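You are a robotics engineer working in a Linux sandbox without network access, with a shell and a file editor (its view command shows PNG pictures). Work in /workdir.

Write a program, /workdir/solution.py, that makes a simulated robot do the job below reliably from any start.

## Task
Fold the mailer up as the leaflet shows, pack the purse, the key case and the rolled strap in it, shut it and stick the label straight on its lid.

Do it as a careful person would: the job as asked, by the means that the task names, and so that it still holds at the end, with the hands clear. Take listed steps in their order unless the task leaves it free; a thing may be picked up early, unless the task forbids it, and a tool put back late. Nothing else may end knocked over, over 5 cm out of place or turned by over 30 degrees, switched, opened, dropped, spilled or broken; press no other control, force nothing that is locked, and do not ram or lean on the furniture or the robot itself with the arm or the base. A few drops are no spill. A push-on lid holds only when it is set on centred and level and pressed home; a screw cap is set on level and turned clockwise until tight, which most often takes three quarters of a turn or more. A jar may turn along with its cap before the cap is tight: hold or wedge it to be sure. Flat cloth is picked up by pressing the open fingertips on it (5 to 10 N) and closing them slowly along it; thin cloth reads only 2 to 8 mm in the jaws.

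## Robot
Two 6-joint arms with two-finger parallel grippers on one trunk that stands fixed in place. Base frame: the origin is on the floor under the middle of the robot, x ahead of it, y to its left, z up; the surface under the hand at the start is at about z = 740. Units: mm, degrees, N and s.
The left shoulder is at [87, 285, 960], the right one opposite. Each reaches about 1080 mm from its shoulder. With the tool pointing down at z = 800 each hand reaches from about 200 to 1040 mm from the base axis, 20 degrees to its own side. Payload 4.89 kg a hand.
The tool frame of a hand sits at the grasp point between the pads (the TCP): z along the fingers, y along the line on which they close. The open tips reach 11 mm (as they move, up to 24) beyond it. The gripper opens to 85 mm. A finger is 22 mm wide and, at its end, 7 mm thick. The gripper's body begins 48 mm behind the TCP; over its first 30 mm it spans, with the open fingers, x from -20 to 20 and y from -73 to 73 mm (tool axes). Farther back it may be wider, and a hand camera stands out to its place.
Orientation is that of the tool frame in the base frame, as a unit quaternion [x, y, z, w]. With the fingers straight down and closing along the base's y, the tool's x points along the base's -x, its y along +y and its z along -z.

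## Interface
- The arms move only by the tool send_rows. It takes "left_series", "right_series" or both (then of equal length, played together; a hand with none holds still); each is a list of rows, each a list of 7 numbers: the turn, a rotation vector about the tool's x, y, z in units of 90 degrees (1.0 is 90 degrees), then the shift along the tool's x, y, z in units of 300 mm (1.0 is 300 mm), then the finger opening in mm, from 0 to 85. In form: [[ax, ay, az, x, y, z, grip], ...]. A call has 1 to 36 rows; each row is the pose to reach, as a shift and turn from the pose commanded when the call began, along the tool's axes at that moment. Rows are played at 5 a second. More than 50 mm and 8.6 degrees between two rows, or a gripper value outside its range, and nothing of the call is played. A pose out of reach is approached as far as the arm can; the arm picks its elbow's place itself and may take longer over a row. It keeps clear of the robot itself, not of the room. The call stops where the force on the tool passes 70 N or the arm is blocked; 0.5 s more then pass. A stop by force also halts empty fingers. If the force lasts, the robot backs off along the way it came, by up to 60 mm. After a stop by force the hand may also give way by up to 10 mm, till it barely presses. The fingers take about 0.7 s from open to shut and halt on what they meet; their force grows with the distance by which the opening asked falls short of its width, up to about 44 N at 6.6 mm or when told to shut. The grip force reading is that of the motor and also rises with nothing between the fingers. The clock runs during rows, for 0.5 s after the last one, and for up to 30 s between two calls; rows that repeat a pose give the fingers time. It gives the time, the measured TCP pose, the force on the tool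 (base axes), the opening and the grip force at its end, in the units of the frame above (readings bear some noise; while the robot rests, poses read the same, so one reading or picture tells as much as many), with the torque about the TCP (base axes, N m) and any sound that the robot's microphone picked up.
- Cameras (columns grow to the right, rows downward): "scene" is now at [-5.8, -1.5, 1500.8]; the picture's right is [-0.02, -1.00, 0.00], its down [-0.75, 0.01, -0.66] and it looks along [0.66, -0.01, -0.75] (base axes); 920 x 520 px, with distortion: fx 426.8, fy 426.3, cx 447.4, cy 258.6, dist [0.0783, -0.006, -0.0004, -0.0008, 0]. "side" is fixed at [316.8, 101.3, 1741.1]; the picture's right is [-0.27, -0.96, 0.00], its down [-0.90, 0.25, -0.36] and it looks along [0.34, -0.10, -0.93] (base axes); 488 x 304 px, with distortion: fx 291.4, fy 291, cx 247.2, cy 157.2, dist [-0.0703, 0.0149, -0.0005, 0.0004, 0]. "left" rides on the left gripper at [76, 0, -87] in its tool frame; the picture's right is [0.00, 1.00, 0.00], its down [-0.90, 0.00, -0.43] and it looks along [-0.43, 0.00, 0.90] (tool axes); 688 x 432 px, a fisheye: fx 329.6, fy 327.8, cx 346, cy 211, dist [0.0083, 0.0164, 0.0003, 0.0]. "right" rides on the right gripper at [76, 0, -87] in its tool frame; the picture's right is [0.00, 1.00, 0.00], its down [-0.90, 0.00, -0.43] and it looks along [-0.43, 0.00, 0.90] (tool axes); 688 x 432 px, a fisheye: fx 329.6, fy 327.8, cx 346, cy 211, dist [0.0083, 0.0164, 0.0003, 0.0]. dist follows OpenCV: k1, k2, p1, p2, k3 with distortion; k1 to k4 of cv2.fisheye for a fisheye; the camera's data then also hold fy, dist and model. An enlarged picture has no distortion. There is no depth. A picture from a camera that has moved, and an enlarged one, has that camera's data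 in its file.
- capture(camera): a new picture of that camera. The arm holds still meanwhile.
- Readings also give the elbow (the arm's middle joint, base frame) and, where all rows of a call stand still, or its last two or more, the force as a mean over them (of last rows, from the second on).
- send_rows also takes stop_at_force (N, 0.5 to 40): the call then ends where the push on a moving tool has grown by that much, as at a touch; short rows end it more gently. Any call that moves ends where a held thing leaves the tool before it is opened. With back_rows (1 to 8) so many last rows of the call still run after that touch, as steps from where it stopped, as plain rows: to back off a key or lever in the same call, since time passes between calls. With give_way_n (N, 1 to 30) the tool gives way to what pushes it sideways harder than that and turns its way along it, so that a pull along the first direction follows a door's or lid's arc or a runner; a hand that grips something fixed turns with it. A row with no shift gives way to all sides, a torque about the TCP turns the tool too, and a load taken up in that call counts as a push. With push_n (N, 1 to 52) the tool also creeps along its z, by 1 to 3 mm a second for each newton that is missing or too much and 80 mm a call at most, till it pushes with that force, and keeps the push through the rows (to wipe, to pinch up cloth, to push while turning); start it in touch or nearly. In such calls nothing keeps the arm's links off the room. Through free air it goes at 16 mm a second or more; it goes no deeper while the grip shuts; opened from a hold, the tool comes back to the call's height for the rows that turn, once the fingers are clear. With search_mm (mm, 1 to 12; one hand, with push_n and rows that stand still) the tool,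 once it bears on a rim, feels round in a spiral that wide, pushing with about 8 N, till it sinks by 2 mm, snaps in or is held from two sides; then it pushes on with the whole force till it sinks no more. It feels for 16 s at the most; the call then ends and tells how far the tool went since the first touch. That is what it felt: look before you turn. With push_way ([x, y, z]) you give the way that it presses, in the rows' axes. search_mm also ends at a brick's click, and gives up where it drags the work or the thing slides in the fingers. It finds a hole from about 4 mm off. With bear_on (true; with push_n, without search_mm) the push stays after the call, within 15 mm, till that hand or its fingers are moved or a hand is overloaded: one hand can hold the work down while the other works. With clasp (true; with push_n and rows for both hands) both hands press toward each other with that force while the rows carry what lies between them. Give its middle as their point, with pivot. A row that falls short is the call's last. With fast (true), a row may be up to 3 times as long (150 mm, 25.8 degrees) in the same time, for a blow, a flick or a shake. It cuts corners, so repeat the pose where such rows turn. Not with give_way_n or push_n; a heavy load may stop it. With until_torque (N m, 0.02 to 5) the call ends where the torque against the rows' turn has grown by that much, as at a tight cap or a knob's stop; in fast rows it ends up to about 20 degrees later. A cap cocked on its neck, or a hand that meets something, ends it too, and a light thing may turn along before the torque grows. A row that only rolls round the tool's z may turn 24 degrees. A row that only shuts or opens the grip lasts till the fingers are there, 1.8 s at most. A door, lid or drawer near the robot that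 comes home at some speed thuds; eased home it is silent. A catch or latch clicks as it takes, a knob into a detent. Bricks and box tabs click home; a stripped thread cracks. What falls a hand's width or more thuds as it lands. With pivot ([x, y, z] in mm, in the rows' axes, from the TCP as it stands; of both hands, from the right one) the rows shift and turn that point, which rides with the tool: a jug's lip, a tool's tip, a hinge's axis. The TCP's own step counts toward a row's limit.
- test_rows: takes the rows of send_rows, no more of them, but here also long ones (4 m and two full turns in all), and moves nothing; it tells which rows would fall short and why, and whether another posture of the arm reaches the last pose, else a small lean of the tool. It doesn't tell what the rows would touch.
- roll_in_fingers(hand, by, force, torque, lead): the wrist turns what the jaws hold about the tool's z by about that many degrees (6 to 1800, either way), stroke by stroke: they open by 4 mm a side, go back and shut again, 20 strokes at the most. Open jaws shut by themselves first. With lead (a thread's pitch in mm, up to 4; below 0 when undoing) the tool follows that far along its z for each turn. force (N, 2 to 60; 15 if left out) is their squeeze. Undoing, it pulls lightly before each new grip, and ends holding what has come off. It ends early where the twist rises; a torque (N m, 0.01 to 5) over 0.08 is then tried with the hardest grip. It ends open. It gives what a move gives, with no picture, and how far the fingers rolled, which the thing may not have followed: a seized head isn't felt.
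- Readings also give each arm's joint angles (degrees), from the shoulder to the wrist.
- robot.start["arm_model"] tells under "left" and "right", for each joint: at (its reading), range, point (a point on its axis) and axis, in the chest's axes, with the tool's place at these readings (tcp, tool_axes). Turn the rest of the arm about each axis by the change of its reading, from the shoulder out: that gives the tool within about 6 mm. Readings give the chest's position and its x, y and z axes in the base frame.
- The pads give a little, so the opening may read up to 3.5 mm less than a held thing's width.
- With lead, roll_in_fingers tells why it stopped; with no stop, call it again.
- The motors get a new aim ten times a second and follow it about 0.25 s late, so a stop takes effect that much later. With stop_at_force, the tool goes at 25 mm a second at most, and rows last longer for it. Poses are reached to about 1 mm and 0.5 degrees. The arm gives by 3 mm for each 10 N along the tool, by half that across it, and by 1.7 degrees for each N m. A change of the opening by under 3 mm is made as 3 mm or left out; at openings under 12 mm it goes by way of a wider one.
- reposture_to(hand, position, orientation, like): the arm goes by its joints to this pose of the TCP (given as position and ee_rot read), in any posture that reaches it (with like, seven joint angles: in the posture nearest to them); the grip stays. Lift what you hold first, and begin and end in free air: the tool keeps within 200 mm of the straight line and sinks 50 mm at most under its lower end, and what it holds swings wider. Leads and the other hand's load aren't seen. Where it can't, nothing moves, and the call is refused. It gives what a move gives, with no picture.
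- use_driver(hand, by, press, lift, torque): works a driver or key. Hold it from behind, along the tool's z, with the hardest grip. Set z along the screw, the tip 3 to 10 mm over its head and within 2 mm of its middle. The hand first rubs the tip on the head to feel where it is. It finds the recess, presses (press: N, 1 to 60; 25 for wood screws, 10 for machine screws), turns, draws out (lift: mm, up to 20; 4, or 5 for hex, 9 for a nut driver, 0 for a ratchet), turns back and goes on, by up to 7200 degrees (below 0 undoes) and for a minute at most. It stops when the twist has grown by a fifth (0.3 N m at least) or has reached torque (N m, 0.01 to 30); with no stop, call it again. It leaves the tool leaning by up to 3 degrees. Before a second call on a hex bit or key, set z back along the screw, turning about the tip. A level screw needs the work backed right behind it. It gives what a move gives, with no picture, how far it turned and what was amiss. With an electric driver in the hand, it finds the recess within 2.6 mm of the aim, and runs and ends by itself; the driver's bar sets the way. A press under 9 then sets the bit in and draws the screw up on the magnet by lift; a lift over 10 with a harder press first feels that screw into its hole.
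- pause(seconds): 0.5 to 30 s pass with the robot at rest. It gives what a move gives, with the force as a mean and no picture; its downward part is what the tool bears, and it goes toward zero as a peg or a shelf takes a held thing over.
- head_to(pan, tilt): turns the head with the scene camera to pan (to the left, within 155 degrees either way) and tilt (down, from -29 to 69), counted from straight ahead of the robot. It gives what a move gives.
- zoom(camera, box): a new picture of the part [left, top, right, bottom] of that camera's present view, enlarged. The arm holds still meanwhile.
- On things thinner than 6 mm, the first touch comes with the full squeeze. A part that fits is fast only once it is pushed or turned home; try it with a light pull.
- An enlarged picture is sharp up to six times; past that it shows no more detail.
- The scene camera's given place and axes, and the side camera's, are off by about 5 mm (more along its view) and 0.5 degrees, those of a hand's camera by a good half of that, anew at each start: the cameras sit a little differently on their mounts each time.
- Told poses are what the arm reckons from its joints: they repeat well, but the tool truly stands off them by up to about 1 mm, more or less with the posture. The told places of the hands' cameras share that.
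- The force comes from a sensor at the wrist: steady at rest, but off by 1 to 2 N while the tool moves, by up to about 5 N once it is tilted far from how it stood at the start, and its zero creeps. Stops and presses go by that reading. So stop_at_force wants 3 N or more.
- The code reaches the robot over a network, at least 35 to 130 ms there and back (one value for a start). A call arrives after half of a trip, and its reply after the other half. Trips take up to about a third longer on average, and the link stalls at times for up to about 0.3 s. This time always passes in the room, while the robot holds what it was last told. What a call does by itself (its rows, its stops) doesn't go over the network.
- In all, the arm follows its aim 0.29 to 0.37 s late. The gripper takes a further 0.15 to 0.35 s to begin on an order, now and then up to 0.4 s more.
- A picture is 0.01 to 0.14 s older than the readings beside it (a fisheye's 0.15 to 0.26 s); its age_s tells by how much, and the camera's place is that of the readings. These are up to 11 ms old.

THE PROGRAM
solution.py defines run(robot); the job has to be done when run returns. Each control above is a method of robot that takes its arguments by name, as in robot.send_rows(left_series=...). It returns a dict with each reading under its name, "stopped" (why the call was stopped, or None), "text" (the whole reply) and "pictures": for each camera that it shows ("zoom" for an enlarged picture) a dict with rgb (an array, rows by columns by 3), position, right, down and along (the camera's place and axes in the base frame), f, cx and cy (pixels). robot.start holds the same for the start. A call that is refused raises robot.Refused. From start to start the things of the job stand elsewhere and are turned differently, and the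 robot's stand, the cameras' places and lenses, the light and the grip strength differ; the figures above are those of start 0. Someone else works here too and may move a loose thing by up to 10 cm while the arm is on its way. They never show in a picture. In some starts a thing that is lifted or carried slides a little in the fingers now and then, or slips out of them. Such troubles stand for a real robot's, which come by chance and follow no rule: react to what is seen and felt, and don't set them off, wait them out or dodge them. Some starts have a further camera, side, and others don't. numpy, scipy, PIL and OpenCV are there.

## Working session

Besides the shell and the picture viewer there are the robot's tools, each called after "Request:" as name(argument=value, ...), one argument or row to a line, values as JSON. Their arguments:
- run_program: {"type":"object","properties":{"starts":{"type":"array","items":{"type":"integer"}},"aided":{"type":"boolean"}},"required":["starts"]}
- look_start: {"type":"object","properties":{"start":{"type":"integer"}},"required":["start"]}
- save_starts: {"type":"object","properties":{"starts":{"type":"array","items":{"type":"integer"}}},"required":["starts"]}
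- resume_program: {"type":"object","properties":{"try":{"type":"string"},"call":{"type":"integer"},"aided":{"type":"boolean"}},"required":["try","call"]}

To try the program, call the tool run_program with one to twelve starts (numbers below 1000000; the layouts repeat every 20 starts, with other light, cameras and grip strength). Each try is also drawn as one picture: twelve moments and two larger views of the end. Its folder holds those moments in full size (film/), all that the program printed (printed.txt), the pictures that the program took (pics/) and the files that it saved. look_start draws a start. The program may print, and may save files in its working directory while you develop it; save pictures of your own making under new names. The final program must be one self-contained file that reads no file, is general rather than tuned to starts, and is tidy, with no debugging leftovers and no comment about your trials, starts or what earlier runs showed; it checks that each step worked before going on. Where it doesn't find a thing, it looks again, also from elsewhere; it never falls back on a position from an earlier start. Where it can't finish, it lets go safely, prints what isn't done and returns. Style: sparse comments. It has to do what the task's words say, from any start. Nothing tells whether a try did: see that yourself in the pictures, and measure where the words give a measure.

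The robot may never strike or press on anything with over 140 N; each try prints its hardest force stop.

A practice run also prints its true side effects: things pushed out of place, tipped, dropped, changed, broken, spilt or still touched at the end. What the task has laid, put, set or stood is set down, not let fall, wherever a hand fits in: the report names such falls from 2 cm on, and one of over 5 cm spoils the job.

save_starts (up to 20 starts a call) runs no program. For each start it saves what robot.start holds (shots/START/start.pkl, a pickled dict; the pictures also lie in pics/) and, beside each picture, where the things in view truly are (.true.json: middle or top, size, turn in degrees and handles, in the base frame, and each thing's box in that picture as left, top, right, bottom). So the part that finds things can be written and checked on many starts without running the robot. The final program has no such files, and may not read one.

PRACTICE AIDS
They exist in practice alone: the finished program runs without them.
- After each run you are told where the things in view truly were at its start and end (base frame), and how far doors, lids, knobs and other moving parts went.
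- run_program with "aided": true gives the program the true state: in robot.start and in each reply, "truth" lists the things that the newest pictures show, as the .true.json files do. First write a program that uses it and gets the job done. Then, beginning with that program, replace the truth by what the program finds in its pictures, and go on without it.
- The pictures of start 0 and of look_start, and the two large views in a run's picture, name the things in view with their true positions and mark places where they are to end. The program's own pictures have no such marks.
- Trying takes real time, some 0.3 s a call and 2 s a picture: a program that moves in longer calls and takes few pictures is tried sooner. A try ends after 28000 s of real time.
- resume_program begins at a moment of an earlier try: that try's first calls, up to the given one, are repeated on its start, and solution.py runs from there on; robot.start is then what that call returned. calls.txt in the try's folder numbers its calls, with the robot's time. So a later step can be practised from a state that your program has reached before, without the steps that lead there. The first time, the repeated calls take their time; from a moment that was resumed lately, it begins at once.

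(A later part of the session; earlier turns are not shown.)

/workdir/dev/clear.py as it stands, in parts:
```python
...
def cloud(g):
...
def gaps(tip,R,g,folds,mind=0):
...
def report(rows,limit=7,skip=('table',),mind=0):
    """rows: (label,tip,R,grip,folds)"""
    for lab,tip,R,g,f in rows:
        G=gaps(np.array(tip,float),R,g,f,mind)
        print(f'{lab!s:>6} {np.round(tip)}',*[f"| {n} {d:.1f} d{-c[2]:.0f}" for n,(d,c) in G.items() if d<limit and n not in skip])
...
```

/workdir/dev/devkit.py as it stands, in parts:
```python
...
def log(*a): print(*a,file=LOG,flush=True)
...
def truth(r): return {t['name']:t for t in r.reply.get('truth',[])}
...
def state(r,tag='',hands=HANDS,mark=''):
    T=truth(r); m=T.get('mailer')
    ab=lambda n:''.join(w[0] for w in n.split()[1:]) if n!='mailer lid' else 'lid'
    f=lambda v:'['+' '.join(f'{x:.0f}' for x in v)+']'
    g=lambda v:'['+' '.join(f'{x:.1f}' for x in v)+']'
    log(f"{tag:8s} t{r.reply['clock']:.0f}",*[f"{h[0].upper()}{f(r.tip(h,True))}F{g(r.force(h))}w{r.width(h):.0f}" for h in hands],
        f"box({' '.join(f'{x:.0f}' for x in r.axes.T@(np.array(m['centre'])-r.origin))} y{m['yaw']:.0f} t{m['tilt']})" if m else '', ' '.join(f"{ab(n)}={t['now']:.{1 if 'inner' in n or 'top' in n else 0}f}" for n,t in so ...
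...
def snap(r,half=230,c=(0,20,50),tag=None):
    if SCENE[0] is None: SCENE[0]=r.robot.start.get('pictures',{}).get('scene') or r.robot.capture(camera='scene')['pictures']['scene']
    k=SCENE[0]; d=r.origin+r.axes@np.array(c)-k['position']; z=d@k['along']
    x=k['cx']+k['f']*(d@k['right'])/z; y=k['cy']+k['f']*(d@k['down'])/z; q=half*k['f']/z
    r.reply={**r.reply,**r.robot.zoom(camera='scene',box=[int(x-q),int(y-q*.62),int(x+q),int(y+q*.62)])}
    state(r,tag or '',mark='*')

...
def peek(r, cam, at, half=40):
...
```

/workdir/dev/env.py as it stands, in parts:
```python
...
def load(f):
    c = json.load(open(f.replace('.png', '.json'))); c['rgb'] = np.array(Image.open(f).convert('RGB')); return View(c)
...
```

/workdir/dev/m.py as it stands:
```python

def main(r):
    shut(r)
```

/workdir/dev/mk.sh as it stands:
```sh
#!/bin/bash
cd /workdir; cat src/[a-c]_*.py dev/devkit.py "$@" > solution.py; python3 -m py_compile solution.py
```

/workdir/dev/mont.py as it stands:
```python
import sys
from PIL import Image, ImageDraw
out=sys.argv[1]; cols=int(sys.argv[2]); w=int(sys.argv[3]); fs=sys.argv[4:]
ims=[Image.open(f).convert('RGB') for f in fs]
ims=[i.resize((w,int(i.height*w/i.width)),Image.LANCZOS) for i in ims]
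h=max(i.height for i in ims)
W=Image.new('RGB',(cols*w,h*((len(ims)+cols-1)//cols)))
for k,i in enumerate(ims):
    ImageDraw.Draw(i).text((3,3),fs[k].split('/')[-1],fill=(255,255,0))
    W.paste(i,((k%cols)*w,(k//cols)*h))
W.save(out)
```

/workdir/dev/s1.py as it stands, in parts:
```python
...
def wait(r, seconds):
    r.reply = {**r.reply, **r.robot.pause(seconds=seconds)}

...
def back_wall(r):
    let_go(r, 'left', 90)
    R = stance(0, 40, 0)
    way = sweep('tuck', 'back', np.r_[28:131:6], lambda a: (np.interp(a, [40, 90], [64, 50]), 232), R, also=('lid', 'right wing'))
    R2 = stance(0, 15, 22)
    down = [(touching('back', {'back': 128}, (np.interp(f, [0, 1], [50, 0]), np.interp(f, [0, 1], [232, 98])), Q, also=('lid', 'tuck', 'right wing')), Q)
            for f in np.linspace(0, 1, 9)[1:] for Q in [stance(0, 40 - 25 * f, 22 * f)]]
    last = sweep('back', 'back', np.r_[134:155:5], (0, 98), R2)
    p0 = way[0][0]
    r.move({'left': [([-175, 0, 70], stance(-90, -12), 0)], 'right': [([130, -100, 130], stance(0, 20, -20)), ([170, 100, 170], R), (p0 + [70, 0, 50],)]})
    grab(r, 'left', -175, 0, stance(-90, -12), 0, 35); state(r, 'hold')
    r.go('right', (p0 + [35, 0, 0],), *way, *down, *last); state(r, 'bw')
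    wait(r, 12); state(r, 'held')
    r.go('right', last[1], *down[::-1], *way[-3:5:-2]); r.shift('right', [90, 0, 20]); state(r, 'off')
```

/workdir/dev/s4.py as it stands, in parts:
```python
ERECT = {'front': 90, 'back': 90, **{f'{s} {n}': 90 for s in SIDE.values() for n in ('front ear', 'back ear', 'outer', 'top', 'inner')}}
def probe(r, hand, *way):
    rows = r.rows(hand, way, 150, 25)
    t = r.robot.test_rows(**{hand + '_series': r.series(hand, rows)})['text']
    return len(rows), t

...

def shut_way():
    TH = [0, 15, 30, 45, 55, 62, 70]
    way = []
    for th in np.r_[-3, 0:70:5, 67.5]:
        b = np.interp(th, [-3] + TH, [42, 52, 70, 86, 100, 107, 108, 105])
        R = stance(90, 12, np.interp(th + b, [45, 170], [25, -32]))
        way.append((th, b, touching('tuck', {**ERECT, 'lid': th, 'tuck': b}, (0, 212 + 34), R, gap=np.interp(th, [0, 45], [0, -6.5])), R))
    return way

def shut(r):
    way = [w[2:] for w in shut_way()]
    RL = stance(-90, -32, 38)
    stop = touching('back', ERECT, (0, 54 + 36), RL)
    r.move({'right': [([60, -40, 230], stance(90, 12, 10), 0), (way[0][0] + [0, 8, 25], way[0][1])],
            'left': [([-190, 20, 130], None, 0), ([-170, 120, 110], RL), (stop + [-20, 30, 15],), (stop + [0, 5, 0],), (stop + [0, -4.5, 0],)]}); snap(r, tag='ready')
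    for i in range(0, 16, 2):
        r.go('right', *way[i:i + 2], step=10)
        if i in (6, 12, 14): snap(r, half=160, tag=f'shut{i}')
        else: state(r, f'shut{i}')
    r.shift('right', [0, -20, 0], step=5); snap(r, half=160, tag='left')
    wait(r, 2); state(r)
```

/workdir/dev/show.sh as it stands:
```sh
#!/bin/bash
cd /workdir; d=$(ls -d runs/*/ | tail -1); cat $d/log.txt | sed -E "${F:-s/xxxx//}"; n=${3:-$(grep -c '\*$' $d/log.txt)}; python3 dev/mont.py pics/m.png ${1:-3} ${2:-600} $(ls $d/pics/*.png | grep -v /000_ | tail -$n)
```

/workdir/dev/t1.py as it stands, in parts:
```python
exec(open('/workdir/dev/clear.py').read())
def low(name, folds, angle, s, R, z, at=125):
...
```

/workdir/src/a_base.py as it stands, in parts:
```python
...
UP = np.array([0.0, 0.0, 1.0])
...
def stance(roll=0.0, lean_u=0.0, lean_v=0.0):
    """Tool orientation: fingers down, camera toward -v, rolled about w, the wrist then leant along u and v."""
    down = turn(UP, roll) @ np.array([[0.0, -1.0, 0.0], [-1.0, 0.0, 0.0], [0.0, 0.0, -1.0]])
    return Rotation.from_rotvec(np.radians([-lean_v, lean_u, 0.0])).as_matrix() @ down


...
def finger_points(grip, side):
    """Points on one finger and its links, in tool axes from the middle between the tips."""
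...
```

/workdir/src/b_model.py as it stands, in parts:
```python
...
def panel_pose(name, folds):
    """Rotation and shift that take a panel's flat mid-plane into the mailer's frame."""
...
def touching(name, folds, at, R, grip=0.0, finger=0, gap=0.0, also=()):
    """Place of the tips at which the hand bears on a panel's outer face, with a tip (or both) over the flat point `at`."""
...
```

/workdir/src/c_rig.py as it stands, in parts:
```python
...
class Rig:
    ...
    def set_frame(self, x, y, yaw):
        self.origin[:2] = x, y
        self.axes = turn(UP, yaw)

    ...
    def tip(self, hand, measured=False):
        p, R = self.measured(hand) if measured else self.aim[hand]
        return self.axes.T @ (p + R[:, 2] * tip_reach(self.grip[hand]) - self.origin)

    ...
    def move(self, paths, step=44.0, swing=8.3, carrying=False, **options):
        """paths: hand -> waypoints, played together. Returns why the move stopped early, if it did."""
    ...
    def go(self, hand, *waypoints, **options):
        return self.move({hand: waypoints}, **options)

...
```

View /workdir/pics/m.png

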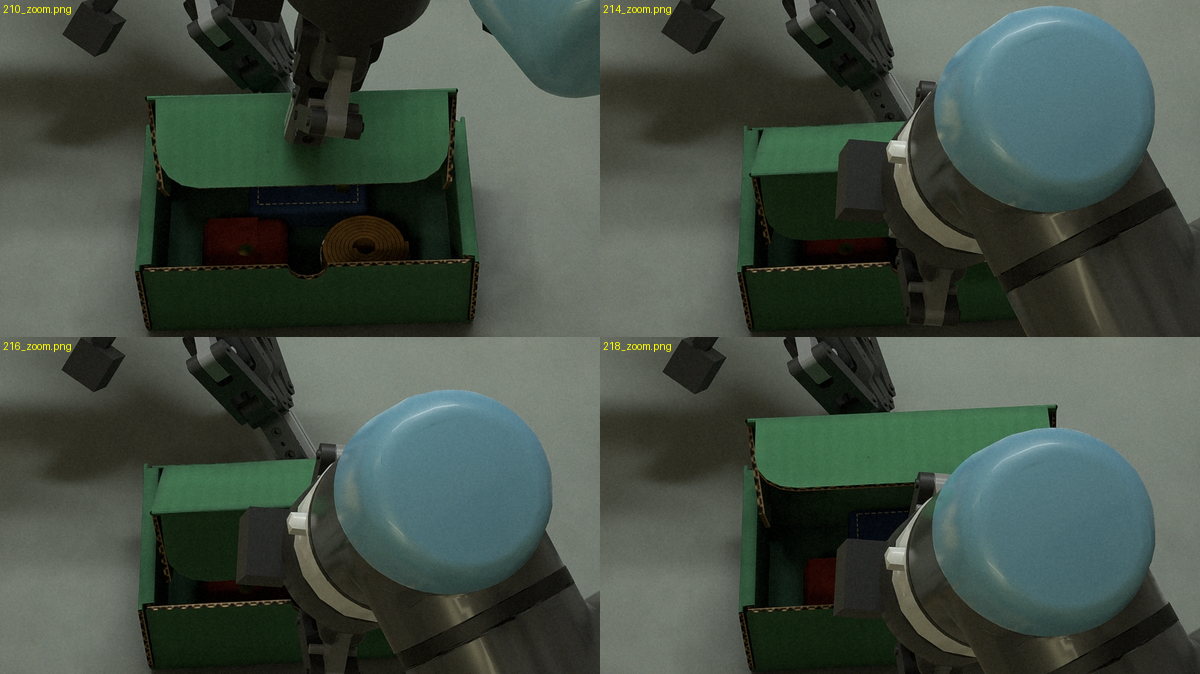

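```bash
cd /workdir && python3 - <<'EOF'
s=open('dev/s4.py').read()
i=s.index('def shut_way')
s=s[:i]+'''def shut_way():
    way = []
    for th in np.r_[-3, 0:71:5]:
        b = np.interp(th, [-3, 0, 15, 30, 45, 55, 62, 70], [42, 50, 68, 85, 100, 108, 109, 105])
        R = stance(90, 0, np.interp(th, [0, 15, 30, 45, 55, 70], [30, 26, 14, 0, -9, -22]))
        way.append((th, b, touching('tuck', {**ERECT, 'lid': th, 'tuck': b}, (0, 212 + 29), R, 40, 1, gap=np.interp(th, [0, 45], [0, -3])), R, 40))
    return way

def on_lid(th, grip, lean, l=72, gap=0):
    R = stance(90, 0, lean)
    return touching('lid', {**ERECT, 'lid': th}, (0, 108.5 + l), R, grip, -1, gap=gap), R, grip

def shut(r):
    way = [w[2:] for w in shut_way()]
    RL = stance(-90, -32, 38)
    stop = touching('back', ERECT, (0, 54 + 36), RL)
    r.move({'right': [([60, -40, 230], stance(90, 0, 10), 40), (way[0][0] + [0, 8, 25], way[0][1])],
            'left': [([-190, 20, 130], None, 0), ([-170, 120, 110], RL), (stop + [-20, 30, 15],), (stop + [0, 5, 0],), (stop + [0, -4, 0],)]}); snap(r, tag='ready')
    for i in range(0, 16, 2):
        r.go('right', *way[i:i + 2], step=10)
        if i in (6, 12, 14): snap(r, half=160, tag=f'shut{i}')
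        else: state(r, f'shut{i}')
    r.go('right', on_lid(70, 64, -22, 66), (None,), (None,), step=3); state(r, 'open')
    r.go('right', on_lid(80, 64, -24, 70), step=5); state(r, 'down')
    r.go('right', on_lid(90, 64, -26, 72), step=5); state(r, 'down')
    r.go('right', on_lid(95, 64, -26, 72), step=5); state(r, 'down')
    wait(r, 10); state(r)
    r.move({'right': [(r.tip('right') + UP * 8,), (r.tip('right') + [0, -10, 40],), ([200, -80, 150],)], 'left': [(stop + [-20, 30, 15],)]}); snap(r, half=160, tag='left')
    wait(r, 10); state(r)
'''
open('dev/s4.py','w').write(s)
EOF
cat > dev/t3.py <<'EOF'
exec(open('/workdir/dev/clear.py').read())
FLAT={}
src=open('/workdir/dev/s1.py').read(); exec(src); exec(open('/workdir/dev/s4.py').read())
from scipy.spatial import cKDTree
RL = stance(-90, -32, 38); stop = touching('back', ERECT, (0, 54 + 36), RL)
W={'left wing':95,'right wing':95}
H=cloud(0)@RL.T+stop; T=cKDTree(H)
for th,b,p,R,g in shut_way():
    f={**ERECT,**W,'lid':th,'tuck':b}
    P,t=panel_pose('lid',f); A=(finger_points(g,-1)@R.T+p-t)@P; A=A[A[:,1]<212]; i=A[:,2].argmax()
    G=gaps(p,R,g,f)
    print(f'{th:.0f}/{b:.0f}',p,'A gap %.1f at l=%.0f'%(-1.5-A[i,2],A[i,1]-108.5),'front %.1f'%G.get('front',[99])[0],'L',round(T.query(cloud(g)@R.T+p)[0].min()))
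report([(a[0],*on_lid(*a),{**ERECT,**W,'lid':a[0],'tuck':90}) for a in ((70,64,-22,66),(80,64,-24,70),(90,64,-26,72),(95,64,-26,72))],limit=15)
EOF
python3 dev/t3.py
```

```text
Traceback (most recent call last):
  File "/workdir/dev/t3.py", line 10, in <module>
    P,t=panel_pose('lid',f); A=(finger_points(g,-1)@R.T+p-t)@P; A=A[A[:,1]<212]; i=A[:,2].argmax()
                                                                                   ~~~~~~~~~~~~~^^
ValueError: attempt to get argmax of an empty sequence
```

```bash
cd /workdir && sed -i 's/A=A\[A\[:,1\]<212\]; //' dev/t3.py; python3 dev/t3.py
```

```text
-3/42 [  0.   63.3 172. ] A gap 19.6 at l=107 front 99.0 L 27
0/50 [  0.   53.2 168.1] A gap 15.0 at l=102 front 99.0 L 29
5/56 [  0.   40.5 163.1] A gap 11.1 at l=97 front 99.0 L 34
10/62 [  0.   29.5 157.5] A gap 7.9 at l=92 front 99.0 L 34
15/68 [  0.   19.5 150.9] A gap 4.8 at l=87 front 99.0 L 36
20/74 [  0.   11.1 144.3] A gap 3.2 at l=84 front 113.3 L 39
25/79 [  0.    3.8 137. ] A gap 1.9 at l=81 front 94.9 L 40
30/85 [  0.   -2.2 129.1] A gap 0.8 at l=78 front 83.8 L 42
35/90 [  0.   -7.  121.5] A gap 0.4 at l=75 front 72.9 L 45
40/95 [  0.  -10.8 113.8] A gap 0.2 at l=72 front 62.3 L 47
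45/100 [  0.  -13.5 106.1] A gap 0.3 at l=69 front 52.1 L 50
50/104 [  0.  -16.   98.8] A gap 0.3 at l=67 front 42.5 L 54
55/108 [  0.  -17.7  91.7] A gap 0.5 at l=65 front 33.2 L 58
60/109 [  0.  -20.1  84.9] A gap 0.2 at l=64 front 24.2 L 61
65/108 [  0.  -22.9  78.2] A gap -0.3 at l=64 front 15.3 L 65
70/105 [  0.  -25.6  71.3] A gap -1.0 at l=65 front 6.3 L 66
    70 [ -0. -39.  69.] | front 13.6 d0 | lid 0.0 d0 | tuck 10.9 d0
    80 [ -0. -47.  57.] | lid 0.0 d0
    90 [ -0. -50.  43.] | lid 0.0 d0
    95 [ -0. -50.  37.] | lid 0.0 d0
```

```bash
cd /workdir && dev/mk.sh dev/s1.py dev/s2.py dev/s3.py dev/s4.py dev/m.py
```

```text
(no output)
```

Request:
resume_program(
  try="045_start0",
  call=155,
  aided=true,
)

```text
start 0: the program ran to its end; ended at 426 s after 22 calls; force stops 0; side effects: none; picture: runs/047_start0/film.png
truly, at the start (base frame, mm): mailer middle [637.0, 42.0, 741.0], turned -81.0 degrees; purse middle [617.0, 347.0, 758.0], turned -77.0 degrees; mailer inside top [641.0, 43.0, 743.0], turned -81.0 degrees; key case middle [702.0, 357.0, 758.0], turned -88.0 degrees; rolled strap middle [786.0, 366.0, 759.0], turned 97.0 degrees; label middle [633.0, -272.0, 815.0], turned -82.0 degrees; label feeder middle [692.0, -263.0, 777.0], turned -82.0 degrees; mailer right inner wall middle [665.0, -138.0, 741.0], turned to 0.0 degrees (shut 90.0, open 0.0); mailer right wall top middle [660.0, -108.0, 741.0], turned to 0.0 degrees (shut 90.0, open 0.0); mailer right front ear middle [575.0, -82.0, 741.0], turned to -0.0 degrees (shut 90.0, open 0.0); mailer right outer wall middle [655.0, -77.0, 741.0], turned to -0.0 degrees (shut 90.0, open 0.0); mailer right back ear middle [734.0, -58.0, 741.0], turned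 to 0.0 degrees (shut 90.0, open 0.0); mailer front wall middle [557.0, 30.0, 741.0], turned to -0.0 degrees (shut 90.0, open 0.0); mailer left inner wall middle [610.0, 222.0, 741.0], turned to 0.0 degrees (shut 90.0, open 0.0); order board middle [702.0, 357.0, 744.0], turned -83.0 degrees; mailer right lid wing middle [813.0, -34.0, 741.0], turned to 0.0 degrees (shut 90.0, open 0.0)
truly, at the end (base frame, mm): mailer middle [608.0, 25.0, 741.0], turned -89.0 degrees; purse middle [594.0, 63.0, 752.0], turned 1.0 degrees; mailer inside top [612.0, 25.0, 743.0], turned -89.0 degrees; key case middle [642.0, 26.0, 752.0], turned -90.0 degrees; rolled strap middle [594.0, -9.0, 753.0], turned 98.0 degrees; label middle [633.0, -272.0, 815.0], turned -82.0 degrees; mailer back wall middle [662.0, 26.0, 769.0], turned to 91.1 degrees (shut 90.0, open 0.0); mailer lid middle [609.0, 25.0, 794.0], turned to 91.4 degrees (shut 90.0, open 0.0); mailer left lid wing middle [608.0, 105.0, 774.0], turned to 95.2 degrees (shut 90.0, open 0.0); mailer left wall top middle [607.0, 115.0, 797.0], turned to 85.7 degrees (shut 90.0, open 0.0); mailer left inner wall middle [607.0, 111.0, 770.0], turned to 93.6 degrees (shut 90.0, open 0.0); mailer left outer wall middle [607.0, 119.0, 769.0], turned to 89.5 degrees (shut 90.0, open 0.0); mailer right back ear middle [639.0, -65.0, 767.0], turned to 89.5 degrees (shut 90.0, open 0.0); mailer left front ear middle [576.0, 115.0, 768.0], turned to 89.5 degrees (shut 90.0, open 0.0); mailer right lid wing middle [610.0, -55.0, 774.0], turned to 94.4 degrees (shut 90.0, open 0.0); mailer right wall top middle [609.0, -65.0, 797.0], turned to 80.3 degrees (shut 90.0, open 0.0)
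truly, parts that move: mailer right inner wall turns from 90 (shut) to 0 (open) degrees: 0 at the start, 0 to 98.9 on the way, 98.9 at the end; mailer right wall top turns from 90 (shut) to 0 (open) degrees: 0 at the start, 0 to 80.3 on the way, 80.3 at the end; mailer right front ear turns from 90 (shut) to 0 (open) degrees: -0 at the start, -0 to 89.5 on the way, 89.5 at the end; mailer right outer wall turns from 90 (shut) to 0 (open) degrees: -0 at the start, -0 to 89.6 on the way, 89.6 at the end; mailer right back ear turns from 90 (shut) to 0 (open) degrees: 0 at the start, 0 to 89.5 on the way, 89.5 at the end; mailer front wall turns from 90 (shut) to 0 (open) degrees: -0 at the start, -0 to 89.9 on the way, 89.3 at the end; mailer left inner wall turns from 90 (shut) to 0 (open) degrees: 0 at the start, 0 to 93.6 on the way, 93.6 at the end; mailer right lid wing turns from 90 (shut) to 0 (open) degrees: 0 at the start, 0 to 94.5 on the way, 94.4 at the end
```

```bash
cd /workdir && F='s/ (lfe|liw|low|lwt|rfe|riw|row|rwt|lbe|rbe)=[0-9.]*//g' dev/show.sh 2 600 4
```

```text
start    t379 L[-160 30 123]F[1.2 0.3 -0.5]w0 R[48 -57 82]F[-0.9 -0.1 -0.3]w26 box(0 0 1 y-90 t0) fw=90 llw=95 rlw=94 tf=45
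ready    t384 L[0 59 38]F[1.7 0.5 0.1]w0 R[2 70 197]F[-0.7 -0.1 0.5]w40 box(-0 -3 1 y-90 t0) bw=89 llw=95 rlw=94 tf=45*
shut0    t386 L[-0 60 38]F[1.9 0.6 0.2]w0 R[1 54 169]F[-1.1 0.7 0.4]w40 box(-0 -3 1 y-90 t0) bw=90 llw=95 rlw=94 tf=45
shut2    t388 L[-0 60 38]F[1.7 0.4 0.2]w0 R[1 30 158]F[0.1 0.5 2.5]w40 box(-0 -3 1 y-90 t0) bw=91 llw=95 lid=10 rlw=94 tf=57
shut4    t389 L[-0 59 38]F[1.8 0.6 -0.1]w0 R[1 11 146]F[-0.3 -0.1 4.4]w40 box(-0 -3 1 y-90 t0) bw=91 llw=95 lid=20 rlw=94 tf=71
shut6    t390 L[-0 60 38]F[1.1 1.2 0.0]w0 R[0 -3 131]F[-0.0 -2.7 5.6]w41 box(-0 -1 1 y-89 t0) bw=91 llw=95 lid=32 rlw=94 tf=83*
shut8    t392 L[-0 60 38]F[1.3 3.1 0.4]w0 R[-0 -12 116]F[-1.9 -4.5 6.1]w41 box(-1 0 1 y-90 t0) bw=91 fw=90 llw=95 lid=42 rlw=94 tf=95
shut10   t393 L[-0 60 38]F[1.5 4.2 0.5]w0 R[-0 -19 100]F[0.8 -6.0 4.8]w41 box(-1 0 1 y-89 t0) bw=91 fw=90 llw=95 lid=53 rlw=94 tf=105
shut12   t394 L[-0 61 38]F[1.1 5.0 -0.1]w0 R[-0 -23 86]F[-0.0 -6.3 3.0]w41 box(-1 1 1 y-89 t0) bw=91 fw=90 llw=95 lid=63 rlw=94 tf=111*
shut14   t395 L[-0 61 38]F[1.4 5.1 0.5]w0 R[0 -28 72]F[-0.4 -5.5 1.9]w41 box(-1 1 1 y-89 t0) bw=91 fw=90 llw=95 lid=72 rlw=94 tf=107*
open     t398 L[-0 59 38]F[1.9 0.3 0.2]w0 R[0 -40 69]F[-1.3 -1.0 -0.3]w64 box(-1 -1 1 y-89 t0) bw=91 fw=90 llw=95 lid=73 rlw=94 tf=102
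down     t400 L[-0 59 38]F[1.7 0.3 0.1]w0 R[0 -46 60]F[-0.4 0.5 2.6]w64 box(-0 -3 1 y-89 t0) bw=91 fw=90 llw=95 lid=75 rlw=94 tf=101
down     t401 L[-0 59 38]F[1.7 0.2 0.4]w0 R[0 -49 45]F[-0.5 -0.2 2.9]w64 box(-0 -5 1 y-89 t0) bw=91 fw=89 llw=95 lid=87 rlw=94 tf=93
down     t402 L[-0 59 38]F[2.3 -0.1 -0.2]w0 R[0 -49 39]F[-0.7 -1.2 5.4]w65 box(-0 -5 1 y-89 t0) bw=91 fw=89 llw=95 lid=91 rlw=94 tf=88
         t413 L[-0 59 38]F[1.9 0.1 0.2]w0 R[0 -49 39]F[-0.7 -1.2 5.6]w65 box(-0 -5 1 y-89 t0) bw=91 fw=89 llw=95 lid=91 rlw=94 tf=88
left     t415 L[-20 94 53]F[2.0 -0.3 0.2]w0 R[200 -80 150]F[-1.0 -1.1 -0.5]w64 box(-0 -5 1 y-89 t0) bw=91 llw=95 lid=91 rlw=94*
         t426 L[-20 94 53]F[1.9 0.6 0.1]w0 R[200 -80 150]F[-1.3 -1.3 -0.8]w64 box(-0 -5 1 y-89 t0) bw=91 llw=95 lid=91 rlw=94
```

View /workdir/pics/m.png

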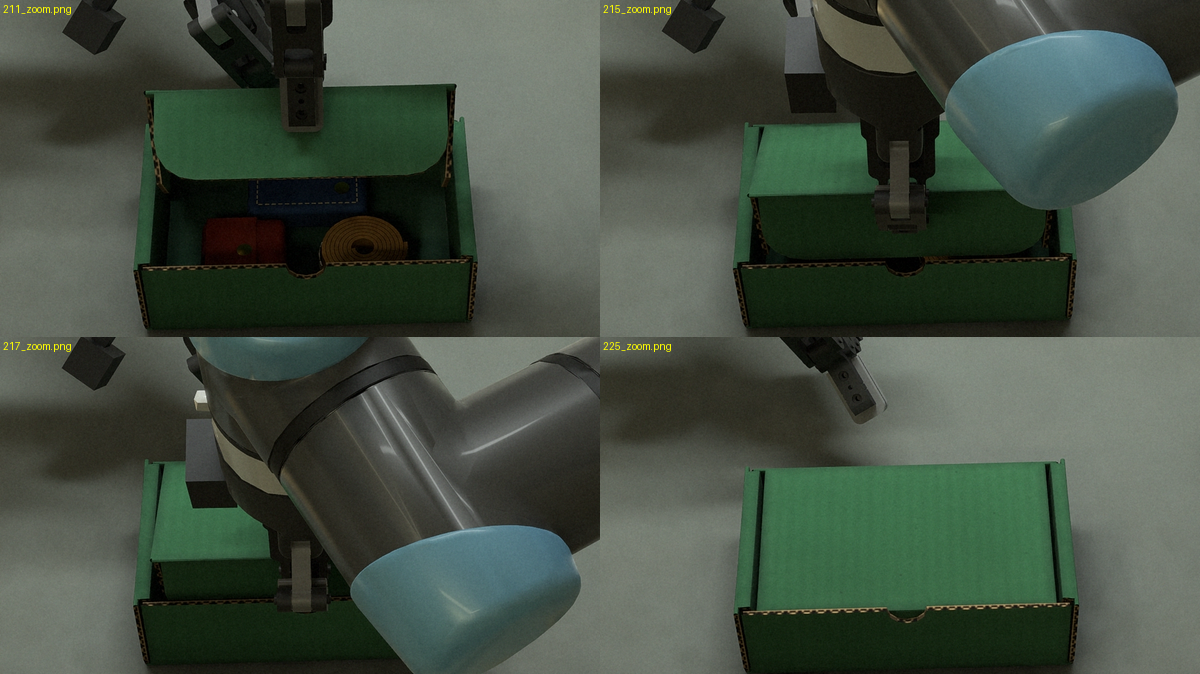

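```bash
cd /workdir
tail -2 runs/047_start0/calls.txt
cat > dev/m.py <<'EOF'

def main(r):
    t = truth(r).get('label') or {'centre': [633, -272, 815], 'yaw': -82}
    r.set_frame(633, -272, -82)
    r.go('right', ([0, 0, 170], stance(), 60)); peek(r, 'right', (0, 10, 75), 70)
    r.go('right', ([0, -90, 130], stance(0, 0, -30), 60)); peek(r, 'right', (0, 10, 75), 70)
    r.go('right', ([-110, -10, 130], stance(-90, -35, 0), 60)); peek(r, 'right', (0, 10, 75), 70)
    r.go('right', ([-100, -60, 200], stance(), 60), ([150, -100, 200],)); snap(r, half=90, c=(0, 10, 75))
    for t in r.reply['truth']: log(t)
EOF
dev/mk.sh dev/s1.py dev/s2.py dev/s3.py dev/s4.py dev/m.py
```

```text
176 415.1 s zoom
177 425.8 s pause
```

Request:
resume_program(
  try="047_start0",
  call=177,
  aided=true,
)

```text
start 0: the program ran to its end; ended at 439 s after 12 calls; force stops 0; side effects: none; picture: runs/048_start0/film.png
truly, at the start (base frame, mm): mailer middle [637.0, 42.0, 741.0], turned -81.0 degrees; purse middle [617.0, 347.0, 758.0], turned -77.0 degrees; mailer inside top [641.0, 43.0, 743.0], turned -81.0 degrees; key case middle [702.0, 357.0, 758.0], turned -88.0 degrees; rolled strap middle [786.0, 366.0, 759.0], turned 97.0 degrees; label middle [633.0, -272.0, 815.0], turned -82.0 degrees; label feeder middle [692.0, -263.0, 777.0], turned -82.0 degrees; mailer right inner wall middle [665.0, -138.0, 741.0], turned to 0.0 degrees (shut 90.0, open 0.0); mailer right wall top middle [660.0, -108.0, 741.0], turned to 0.0 degrees (shut 90.0, open 0.0); mailer right front ear middle [575.0, -82.0, 741.0], turned to -0.0 degrees (shut 90.0, open 0.0); mailer right outer wall middle [655.0, -77.0, 741.0], turned to -0.0 degrees (shut 90.0,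 open 0.0); mailer right back ear middle [734.0, -58.0, 741.0], turned to 0.0 degrees (shut 90.0, open 0.0); mailer front wall middle [557.0, 30.0, 741.0], turned to -0.0 degrees (shut 90.0, open 0.0); mailer left inner wall middle [610.0, 222.0, 741.0], turned to 0.0 degrees (shut 90.0, open 0.0); order board middle [702.0, 357.0, 744.0], turned -83.0 degrees; mailer right lid wing middle [813.0, -34.0, 741.0], turned to 0.0 degrees (shut 90.0, open 0.0)
truly, at the end (base frame, mm): mailer middle [608.0, 25.0, 741.0], turned -89.0 degrees; purse middle [594.0, 63.0, 752.0], turned 1.0 degrees; mailer inside top [612.0, 25.0, 743.0], turned -89.0 degrees; key case middle [642.0, 26.0, 752.0], turned -90.0 degrees; rolled strap middle [594.0, -9.0, 753.0], turned 98.0 degrees; label middle [633.0, -272.0, 815.0], turned -82.0 degrees; mailer back wall middle [662.0, 26.0, 769.0], turned to 91.1 degrees (shut 90.0, open 0.0); mailer lid middle [609.0, 25.0, 794.0], turned to 91.4 degrees (shut 90.0, open 0.0); mailer left lid wing middle [608.0, 105.0, 774.0], turned to 95.2 degrees (shut 90.0, open 0.0); mailer left wall top middle [607.0, 115.0, 797.0], turned to 85.7 degrees (shut 90.0, open 0.0); mailer left inner wall middle [607.0, 111.0, 770.0], turned to 93.6 degrees (shut 90.0, open 0.0); mailer left outer wall middle [607.0, 119.0, 769.0], turned to 89.5 degrees (shut 90.0, open 0.0); mailer right back ear middle [639.0, -65.0, 767.0], turned to 89.5 degrees (shut 90.0, open 0.0); mailer right lid wing middle [610.0, -55.0, 774.0], turned to 94.4 degrees (shut 90.0, open 0.0); mailer right wall top middle [609.0, -65.0, 797.0], turned to 80.3 degrees (shut 90.0, open 0.0); mailer right inner wall middle [609.0, -61.0, 771.0], turned to 98.9 degrees (shut 90.0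, open 0.0)
truly, parts that move: mailer right inner wall turns from 90 (shut) to 0 (open) degrees: 0 at the start, 0 to 98.9 on the way, 98.9 at the end; mailer right wall top turns from 90 (shut) to 0 (open) degrees: 0 at the start, 0 to 80.3 on the way, 80.3 at the end; mailer right front ear turns from 90 (shut) to 0 (open) degrees: -0 at the start, -0 to -0 on the way, -0 at the end; mailer right outer wall turns from 90 (shut) to 0 (open) degrees: -0 at the start, -0 to 89.6 on the way, 89.6 at the end; mailer right back ear turns from 90 (shut) to 0 (open) degrees: 0 at the start, 0 to 89.5 on the way, 89.5 at the end; mailer front wall turns from 90 (shut) to 0 (open) degrees: -0 at the start, -0 to 89.9 on the way, 89.3 at the end; mailer left inner wall turns from 90 (shut) to 0 (open) degrees: 0 at the start, 0 to 93.6 on the way, 93.6 at the end; mailer right lid wing turns from 90 (shut) to 0 (open) degrees: 0 at the start, 0 to 94.5 on the way, 94.4 at the end
```

```bash
cd /workdir && d=$(ls -d runs/*/ | tail -1); grep -v "mailer " $d/log.txt | cut -c1-250; python3 dev/mont.py pics/m.png 2 688 $(ls $d/pics/*zoom.png | tail -4)
```

```text
start    t426 L[-18 99 53]F[1.9 0.6 0.1]w0 R[199 -78 150]F[-1.3 -1.3 -0.8]w64 box(0 0 1 y-89 t0) bw=91 lfe=90 liw=93.6 llw=95 low=90 lwt=85.7 lid=91 rbe=90 rlw=94 rwt=80.3
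peek     t429 L[-304 117 53]F[2.1 0.1 0.1]w0 R[0 1 170]F[-1.0 -0.1 -0.2]w61 box(-298 17 1 y-89 t0) bw=91 liw=93.6 llw=95 low=90 lwt=85.7 lid=91 rbe=90 rlw=94 rwt=80.3
peek     t431 L[-303 117 53]F[1.8 -0.1 -0.1]w0 R[0 -90 130]F[-1.1 -1.0 -0.4]w61 box(-298 17 1 y-89 t0) bw=91 liw=93.6 llw=95 low=90 lwt=85.7 lid=91 rbe=90 riw=98.9 rlw=94 rwt=80.3
peek     t434 L[-304 117 53]F[1.7 0.3 -0.2]w0 R[-110 -10 130]F[-1.4 -1.4 -0.5]w61 box(-298 17 1 y-89 t0) bw=91 liw=93.6 llw=95 low=90 lwt=85.7 lid=91 riw=98.9 rlw=94 row=90 rwt=80.3
         t439 L[-303 117 53]F[2.1 0.3 0.2]w0 R[151 -100 201]F[-1.1 -0.5 0.0]w61 box(-298 17 1 y-89 t0) bw=91 liw=93.6 llw=95 low=90 lwt=85.7 lid=91 rbe=90 riw=98.9 rlw=94 rwt=80.3*
{'name': 'mailer', 'centre': [608.0, 25.0, 741.0], 'size': [186.0, 108.0, 3.0], 'yaw': -89.0, 'tilt': 0, 'foot_top_z': [740.0, 743.0]}
{'name': 'purse', 'centre': [594.0, 63.0, 752.0], 'size': [56.0, 50.0, 19.0], 'yaw': 1.0, 'tilt': 0, 'foot_top_z': [743.0, 761.0]}
{'name': 'key case', 'centre': [642.0, 26.0, 752.0], 'size': [72.0, 34.0, 18.0], 'yaw': -90.0, 'tilt': 0, 'foot_top_z': [743.0, 761.0]}
{'name': 'rolled strap', 'centre': [594.0, -9.0, 753.0], 'size': [52.0, 52.0, 20.0], 'yaw': 98.0, 'tilt': 0, 'foot_top_z': [743.0, 763.0]}
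{'name': 'label', 'centre': [633.0, -272.0, 815.0], 'size': [80.0, 46.0, 0.0], 'yaw': -82.0, 'tilt': 0, 'foot_top_z': [815.0, 816.0]}
```

View /workdir/pics/m.png

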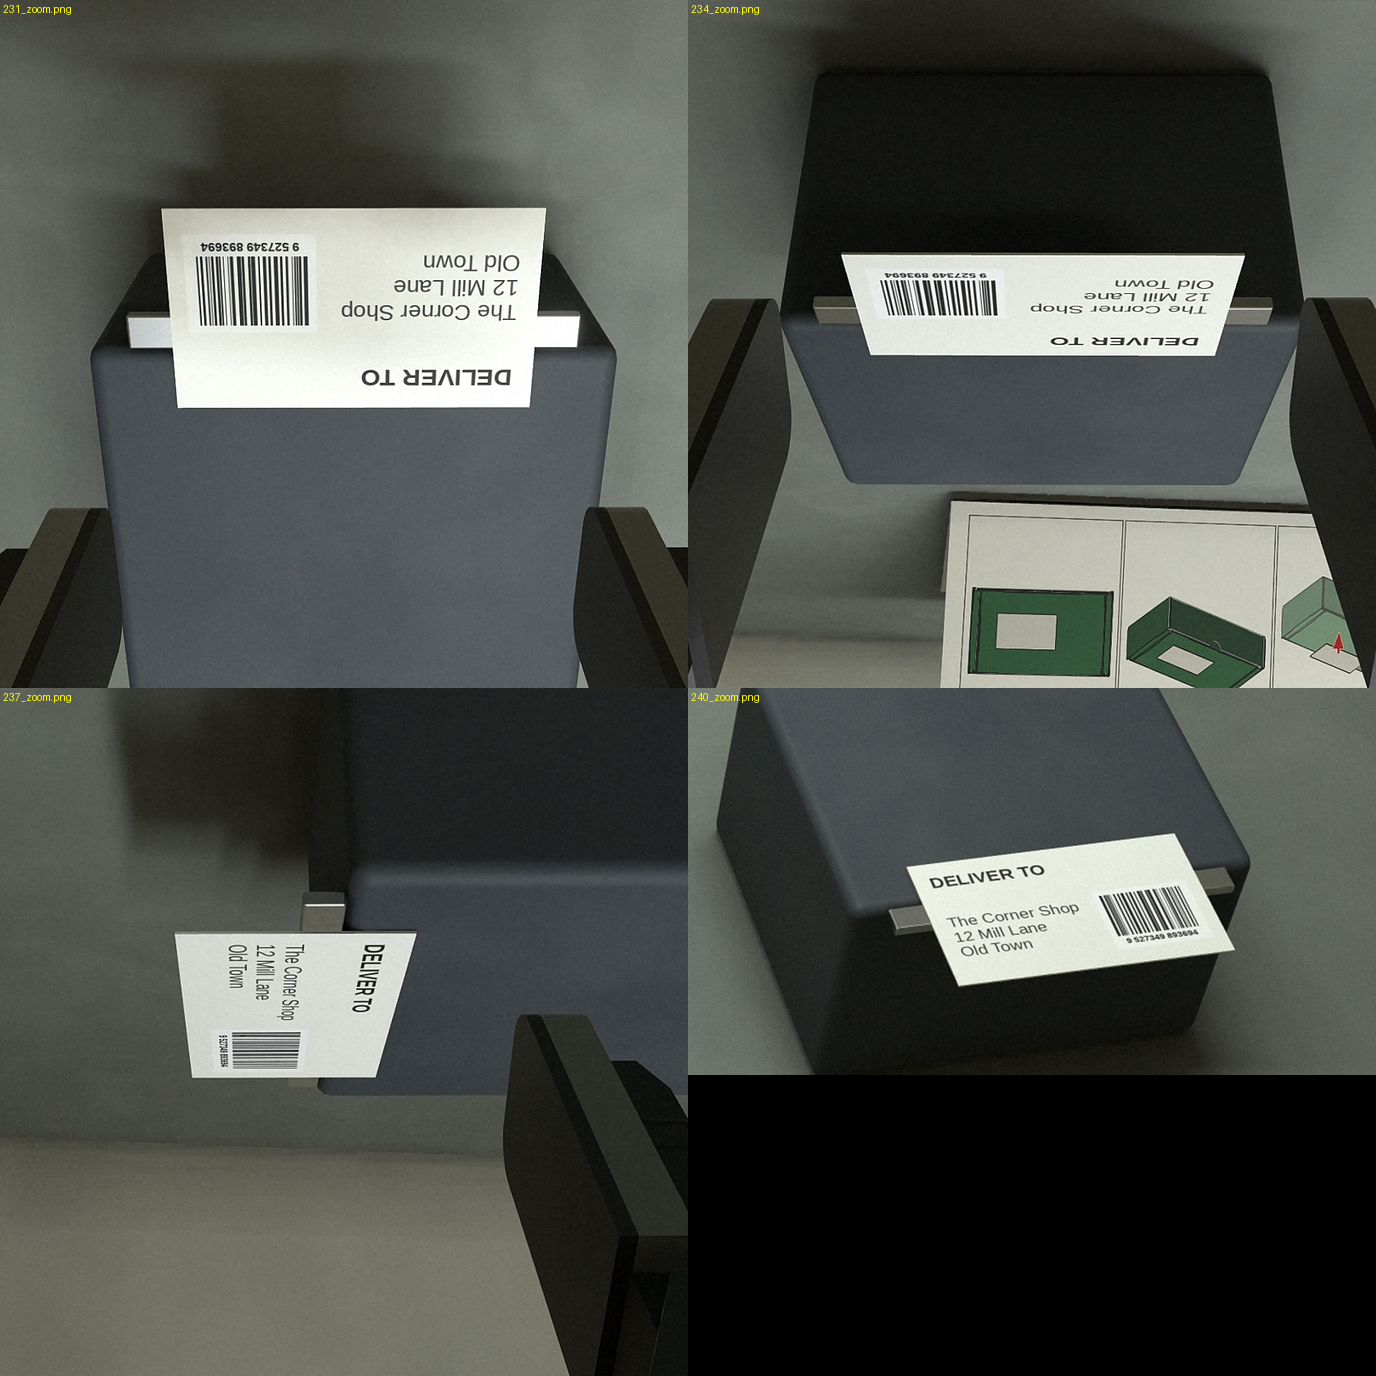

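```bash
cd /workdir && python3 - <<'EOF'
import json
L=json.load(open('dev/layouts.json'))
print(type(L), (L[0] if isinstance(L,list) else L['0']).keys())
out=[]
for k in range(20):
    l=L[k] if isinstance(L,list) else L[str(k)]
    T=l['truth'] if 'truth' in l else l['T']
    g=lambda n:(T[n]['centre'][:2],T[n]['yaw']) if n in T else None
    print(k,round(l['xe']),'label',g('label'),'mailer',g('mailer'),'board',g('order board'))
EOF
```

```text
<class 'dict'> dict_keys(['xe', 'ang', 'board', 'feeder', 'label', 'T'])
0 533 label ([633.0, -272.0], -82.0) mailer ([637.0, 42.0], -81.0) board ([702.0, 357.0], -83.0)
1 588 label ([788.0, -222.0], -101.0) mailer ([743.0, 129.0], -54.0) board ([769.0, 449.0], -76.0)
2 481 label ([649.0, -373.0], -119.0) mailer ([637.0, -108.0], -124.0) board ([693.0, 287.0], 100.0)
3 439 label ([642.0, -375.0], -70.0) mailer ([564.0, -8.0], -98.0) board ([595.0, 295.0], 94.0)
4 436 label ([576.0, -242.0], -90.0) mailer ([619.0, 61.0], -128.0) board ([745.0, 384.0], -90.0)
5 431 label ([607.0, -271.0], -106.0) mailer ([550.0, 15.0], -70.0) board ([554.5, 426.5], 184.39870535499554)
6 489 label ([705.0, -266.0], -110.0) mailer ([594.0, 2.0], -100.0) board ([661.0, 301.0], -89.0)
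7 488 label ([688.0, -280.0], -76.0) mailer ([651.0, 22.0], -88.0) board ([754.0, 376.0], -93.0)
8 574 label ([773.0, -428.0], -102.0) mailer ([672.0, -120.0], -95.0) board ([837.0, 260.0], -96.0)
9 437 label ([588.0, -226.0], -96.0) mailer ([579.0, 62.0], -82.0) board ([687.0, 433.0], -109.0)
10 480 label ([674.0, -359.0], -79.0) mailer ([632.0, 38.0], -85.0) board ([671.0, 346.0], 74.0)
11 488 label ([596.0, -219.0], -103.0) mailer ([639.0, 181.0], -127.0) board ([662.0, 443.5], 269.6629698901422)
12 389 label ([510.0, -365.0], -90.0) mailer ([482.0, -22.0], -84.0) board ([578.0, 297.0], -81.0)
13 484 label ([719.0, -238.0], -126.0) mailer ([625.0, -47.0], -78.0) board ([708.0, 366.0], 94.0)
14 586 label ([752.0, -240.0], -94.0) mailer ([684.0, 69.0], -105.0) board ([787.0, 389.5], 93.03047684586059)
15 487 label ([670.0, -239.0], -112.0) mailer ([632.0, 46.0], -106.0) board ([626.0, 416.0], 87.0)
16 379 label ([593.0, -388.0], -91.0) mailer ([500.0, -76.0], -103.0) board ([547.0, 275.0], -73.0)
17 495 label ([707.0, -266.0], -120.0) mailer ([621.0, -69.0], -94.0) board ([745.0, 269.0], 93.0)
18 433 label ([627.0, -300.0], -91.0) mailer ([597.0, 71.0], -84.0) board ([743.0, 361.0], 68.0)
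19 538 label ([666.0, -299.0], -126.0) mailer ([697.0, -22.0], -123.0) board ([707.0, 361.0], 170.0)
```

```bash
cd /workdir && python3 - <<'EOF'
import json
L=json.load(open('dev/layouts.json'))
P=[(k,*L[str(k)]['T']['label']['centre'][:2],L[str(k)]['T']['label']['yaw']) for k in range(20)]
open('dev/m.py','w').write('''
P = %r
def main(r):
    r.set_frame(600, -250, -90); r.go('right', ([0, 0, 200], stance(90), 30))
    def ask(tag, *way):
        n, t = probe(r, 'right', *way); log(tag, n, 'ok' if 'every row' in t else t[:200])
    for k, x, y, yaw in P:
        r.set_frame(x, y, np.clip(yaw, -100, -70))
        ask((k, x, y, yaw), ([0, -70, 160], stance(90, 0, -50)), ([0, -70, 80], stance(90, 0, -80)), ([0, -12, 78],))
    for x in (465, 500, 540, 580):
        for y in (100, 0, -100):
            r.set_frame(x, y, -90)
            ask((x, y), ([20, -12, 160], stance(90, 0, -50)), ([20, -12, 100], stance(90, 0, -70)), ([20, -12, 70],), ([20, -52, 70],))
''' % P)
EOF
dev/mk.sh dev/s1.py dev/s2.py dev/s3.py dev/s4.py dev/m.py
```

```text
(no output)
```

Request:
resume_program(
  try="047_start0",
  call=177,
  aided=true,
)

```text
start 0: the program ran to its end; ended at 432 s after 33 calls; force stops 0; side effects: none; picture: runs/049_start0/film.png
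truly, at the start (base frame, mm): mailer middle [637.0, 42.0, 741.0], turned -81.0 degrees; purse middle [617.0, 347.0, 758.0], turned -77.0 degrees; mailer inside top [641.0, 43.0, 743.0], turned -81.0 degrees; key case middle [702.0, 357.0, 758.0], turned -88.0 degrees; rolled strap middle [786.0, 366.0, 759.0], turned 97.0 degrees; label middle [633.0, -272.0, 815.0], turned -82.0 degrees; label feeder middle [692.0, -263.0, 777.0], turned -82.0 degrees; mailer right inner wall middle [665.0, -138.0, 741.0], turned to 0.0 degrees (shut 90.0, open 0.0); mailer right wall top middle [660.0, -108.0, 741.0], turned to 0.0 degrees (shut 90.0, open 0.0); mailer right front ear middle [575.0, -82.0, 741.0], turned to -0.0 degrees (shut 90.0, open 0.0); mailer right outer wall middle [655.0, -77.0, 741.0], turned to -0.0 degrees (shut 90.0, open 0.0); mailer right back ear middle [734.0, -58.0, 741.0], turned to 0.0 degrees (shut 90.0, open 0.0); mailer front wall middle [557.0, 30.0, 741.0], turned to -0.0 degrees (shut 90.0, open 0.0); mailer left inner wall middle [610.0, 222.0, 741.0], turned to 0.0 degrees (shut 90.0, open 0.0); order board middle [702.0, 357.0, 744.0], turned -83.0 degrees; mailer right lid wing middle [813.0, -34.0, 741.0], turned to 0.0 degrees (shut 90.0, open 0.0)
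truly, at the end (base frame, mm): mailer middle [608.0, 25.0, 741.0], turned -89.0 degrees; label middle [633.0, -272.0, 815.0], turned -82.0 degrees; mailer back wall middle [662.0, 26.0, 769.0], turned to 91.1 degrees (shut 90.0, open 0.0); mailer left back ear middle [637.0, 115.0, 767.0], turned to 89.5 degrees (shut 90.0, open 0.0); mailer lid middle [609.0, 25.0, 794.0], turned to 91.4 degrees (shut 90.0, open 0.0); mailer left lid wing middle [608.0, 105.0, 774.0], turned to 95.2 degrees (shut 90.0, open 0.0); mailer left wall top middle [607.0, 115.0, 797.0], turned to 85.7 degrees (shut 90.0, open 0.0); mailer left inner wall middle [607.0, 111.0, 770.0], turned to 93.6 degrees (shut 90.0, open 0.0); mailer left outer wall middle [607.0, 119.0, 769.0], turned to 89.5 degrees (shut 90.0, open 0.0); mailer right wall top middle [609.0, -65.0, 797.0], turned to 80.3 degrees (shut 90.0, open 0.0); mailer right inner wall middle [609.0, -61.0, 771.0], turned to 98.9 degrees (shut 90.0, open 0.0); mailer right outer wall middle [609.0, -69.0, 769.0], turned to 89.6 degrees (shut 90.0, open 0.0); mailer front wall middle [554.0, 24.0, 769.0], turned to 89.3 degrees (shut 90.0, open 0.0); label feeder middle [692.0, -263.0, 777.0], turned -82.0 degrees; order board middle [703.0, 359.0, 744.0], turned -83.0 degrees; mailer leaflet middle [1068.0, -54.0, 873.0], turned -88.0 degrees
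truly, parts that move: mailer right inner wall turns from 90 (shut) to 0 (open) degrees: 0 at the start, 0 to 98.9 on the way, 98.9 at the end; mailer right wall top turns from 90 (shut) to 0 (open) degrees: 0 at the start, 0 to 80.3 on the way, 80.3 at the end; mailer right front ear turns from 90 (shut) to 0 (open) degrees: -0 at the start, -0 to -0 on the way, -0 at the end; mailer right outer wall turns from 90 (shut) to 0 (open) degrees: -0 at the start, -0 to 89.6 on the way, 89.6 at the end; mailer right back ear turns from 90 (shut) to 0 (open) degrees: 0 at the start, 0 to 0 on the way, 0 at the end; mailer front wall turns from 90 (shut) to 0 (open) degrees: -0 at the start, -0 to 89.3 on the way, 89.3 at the end; mailer left inner wall turns from 90 (shut) to 0 (open) degrees: 0 at the start, 0 to 93.6 on the way, 93.6 at the end; mailer right lid wing turns from 90 (shut) to 0 (open) degrees: 0 at the start, 0 to 0 on the way, 0 at the end
```

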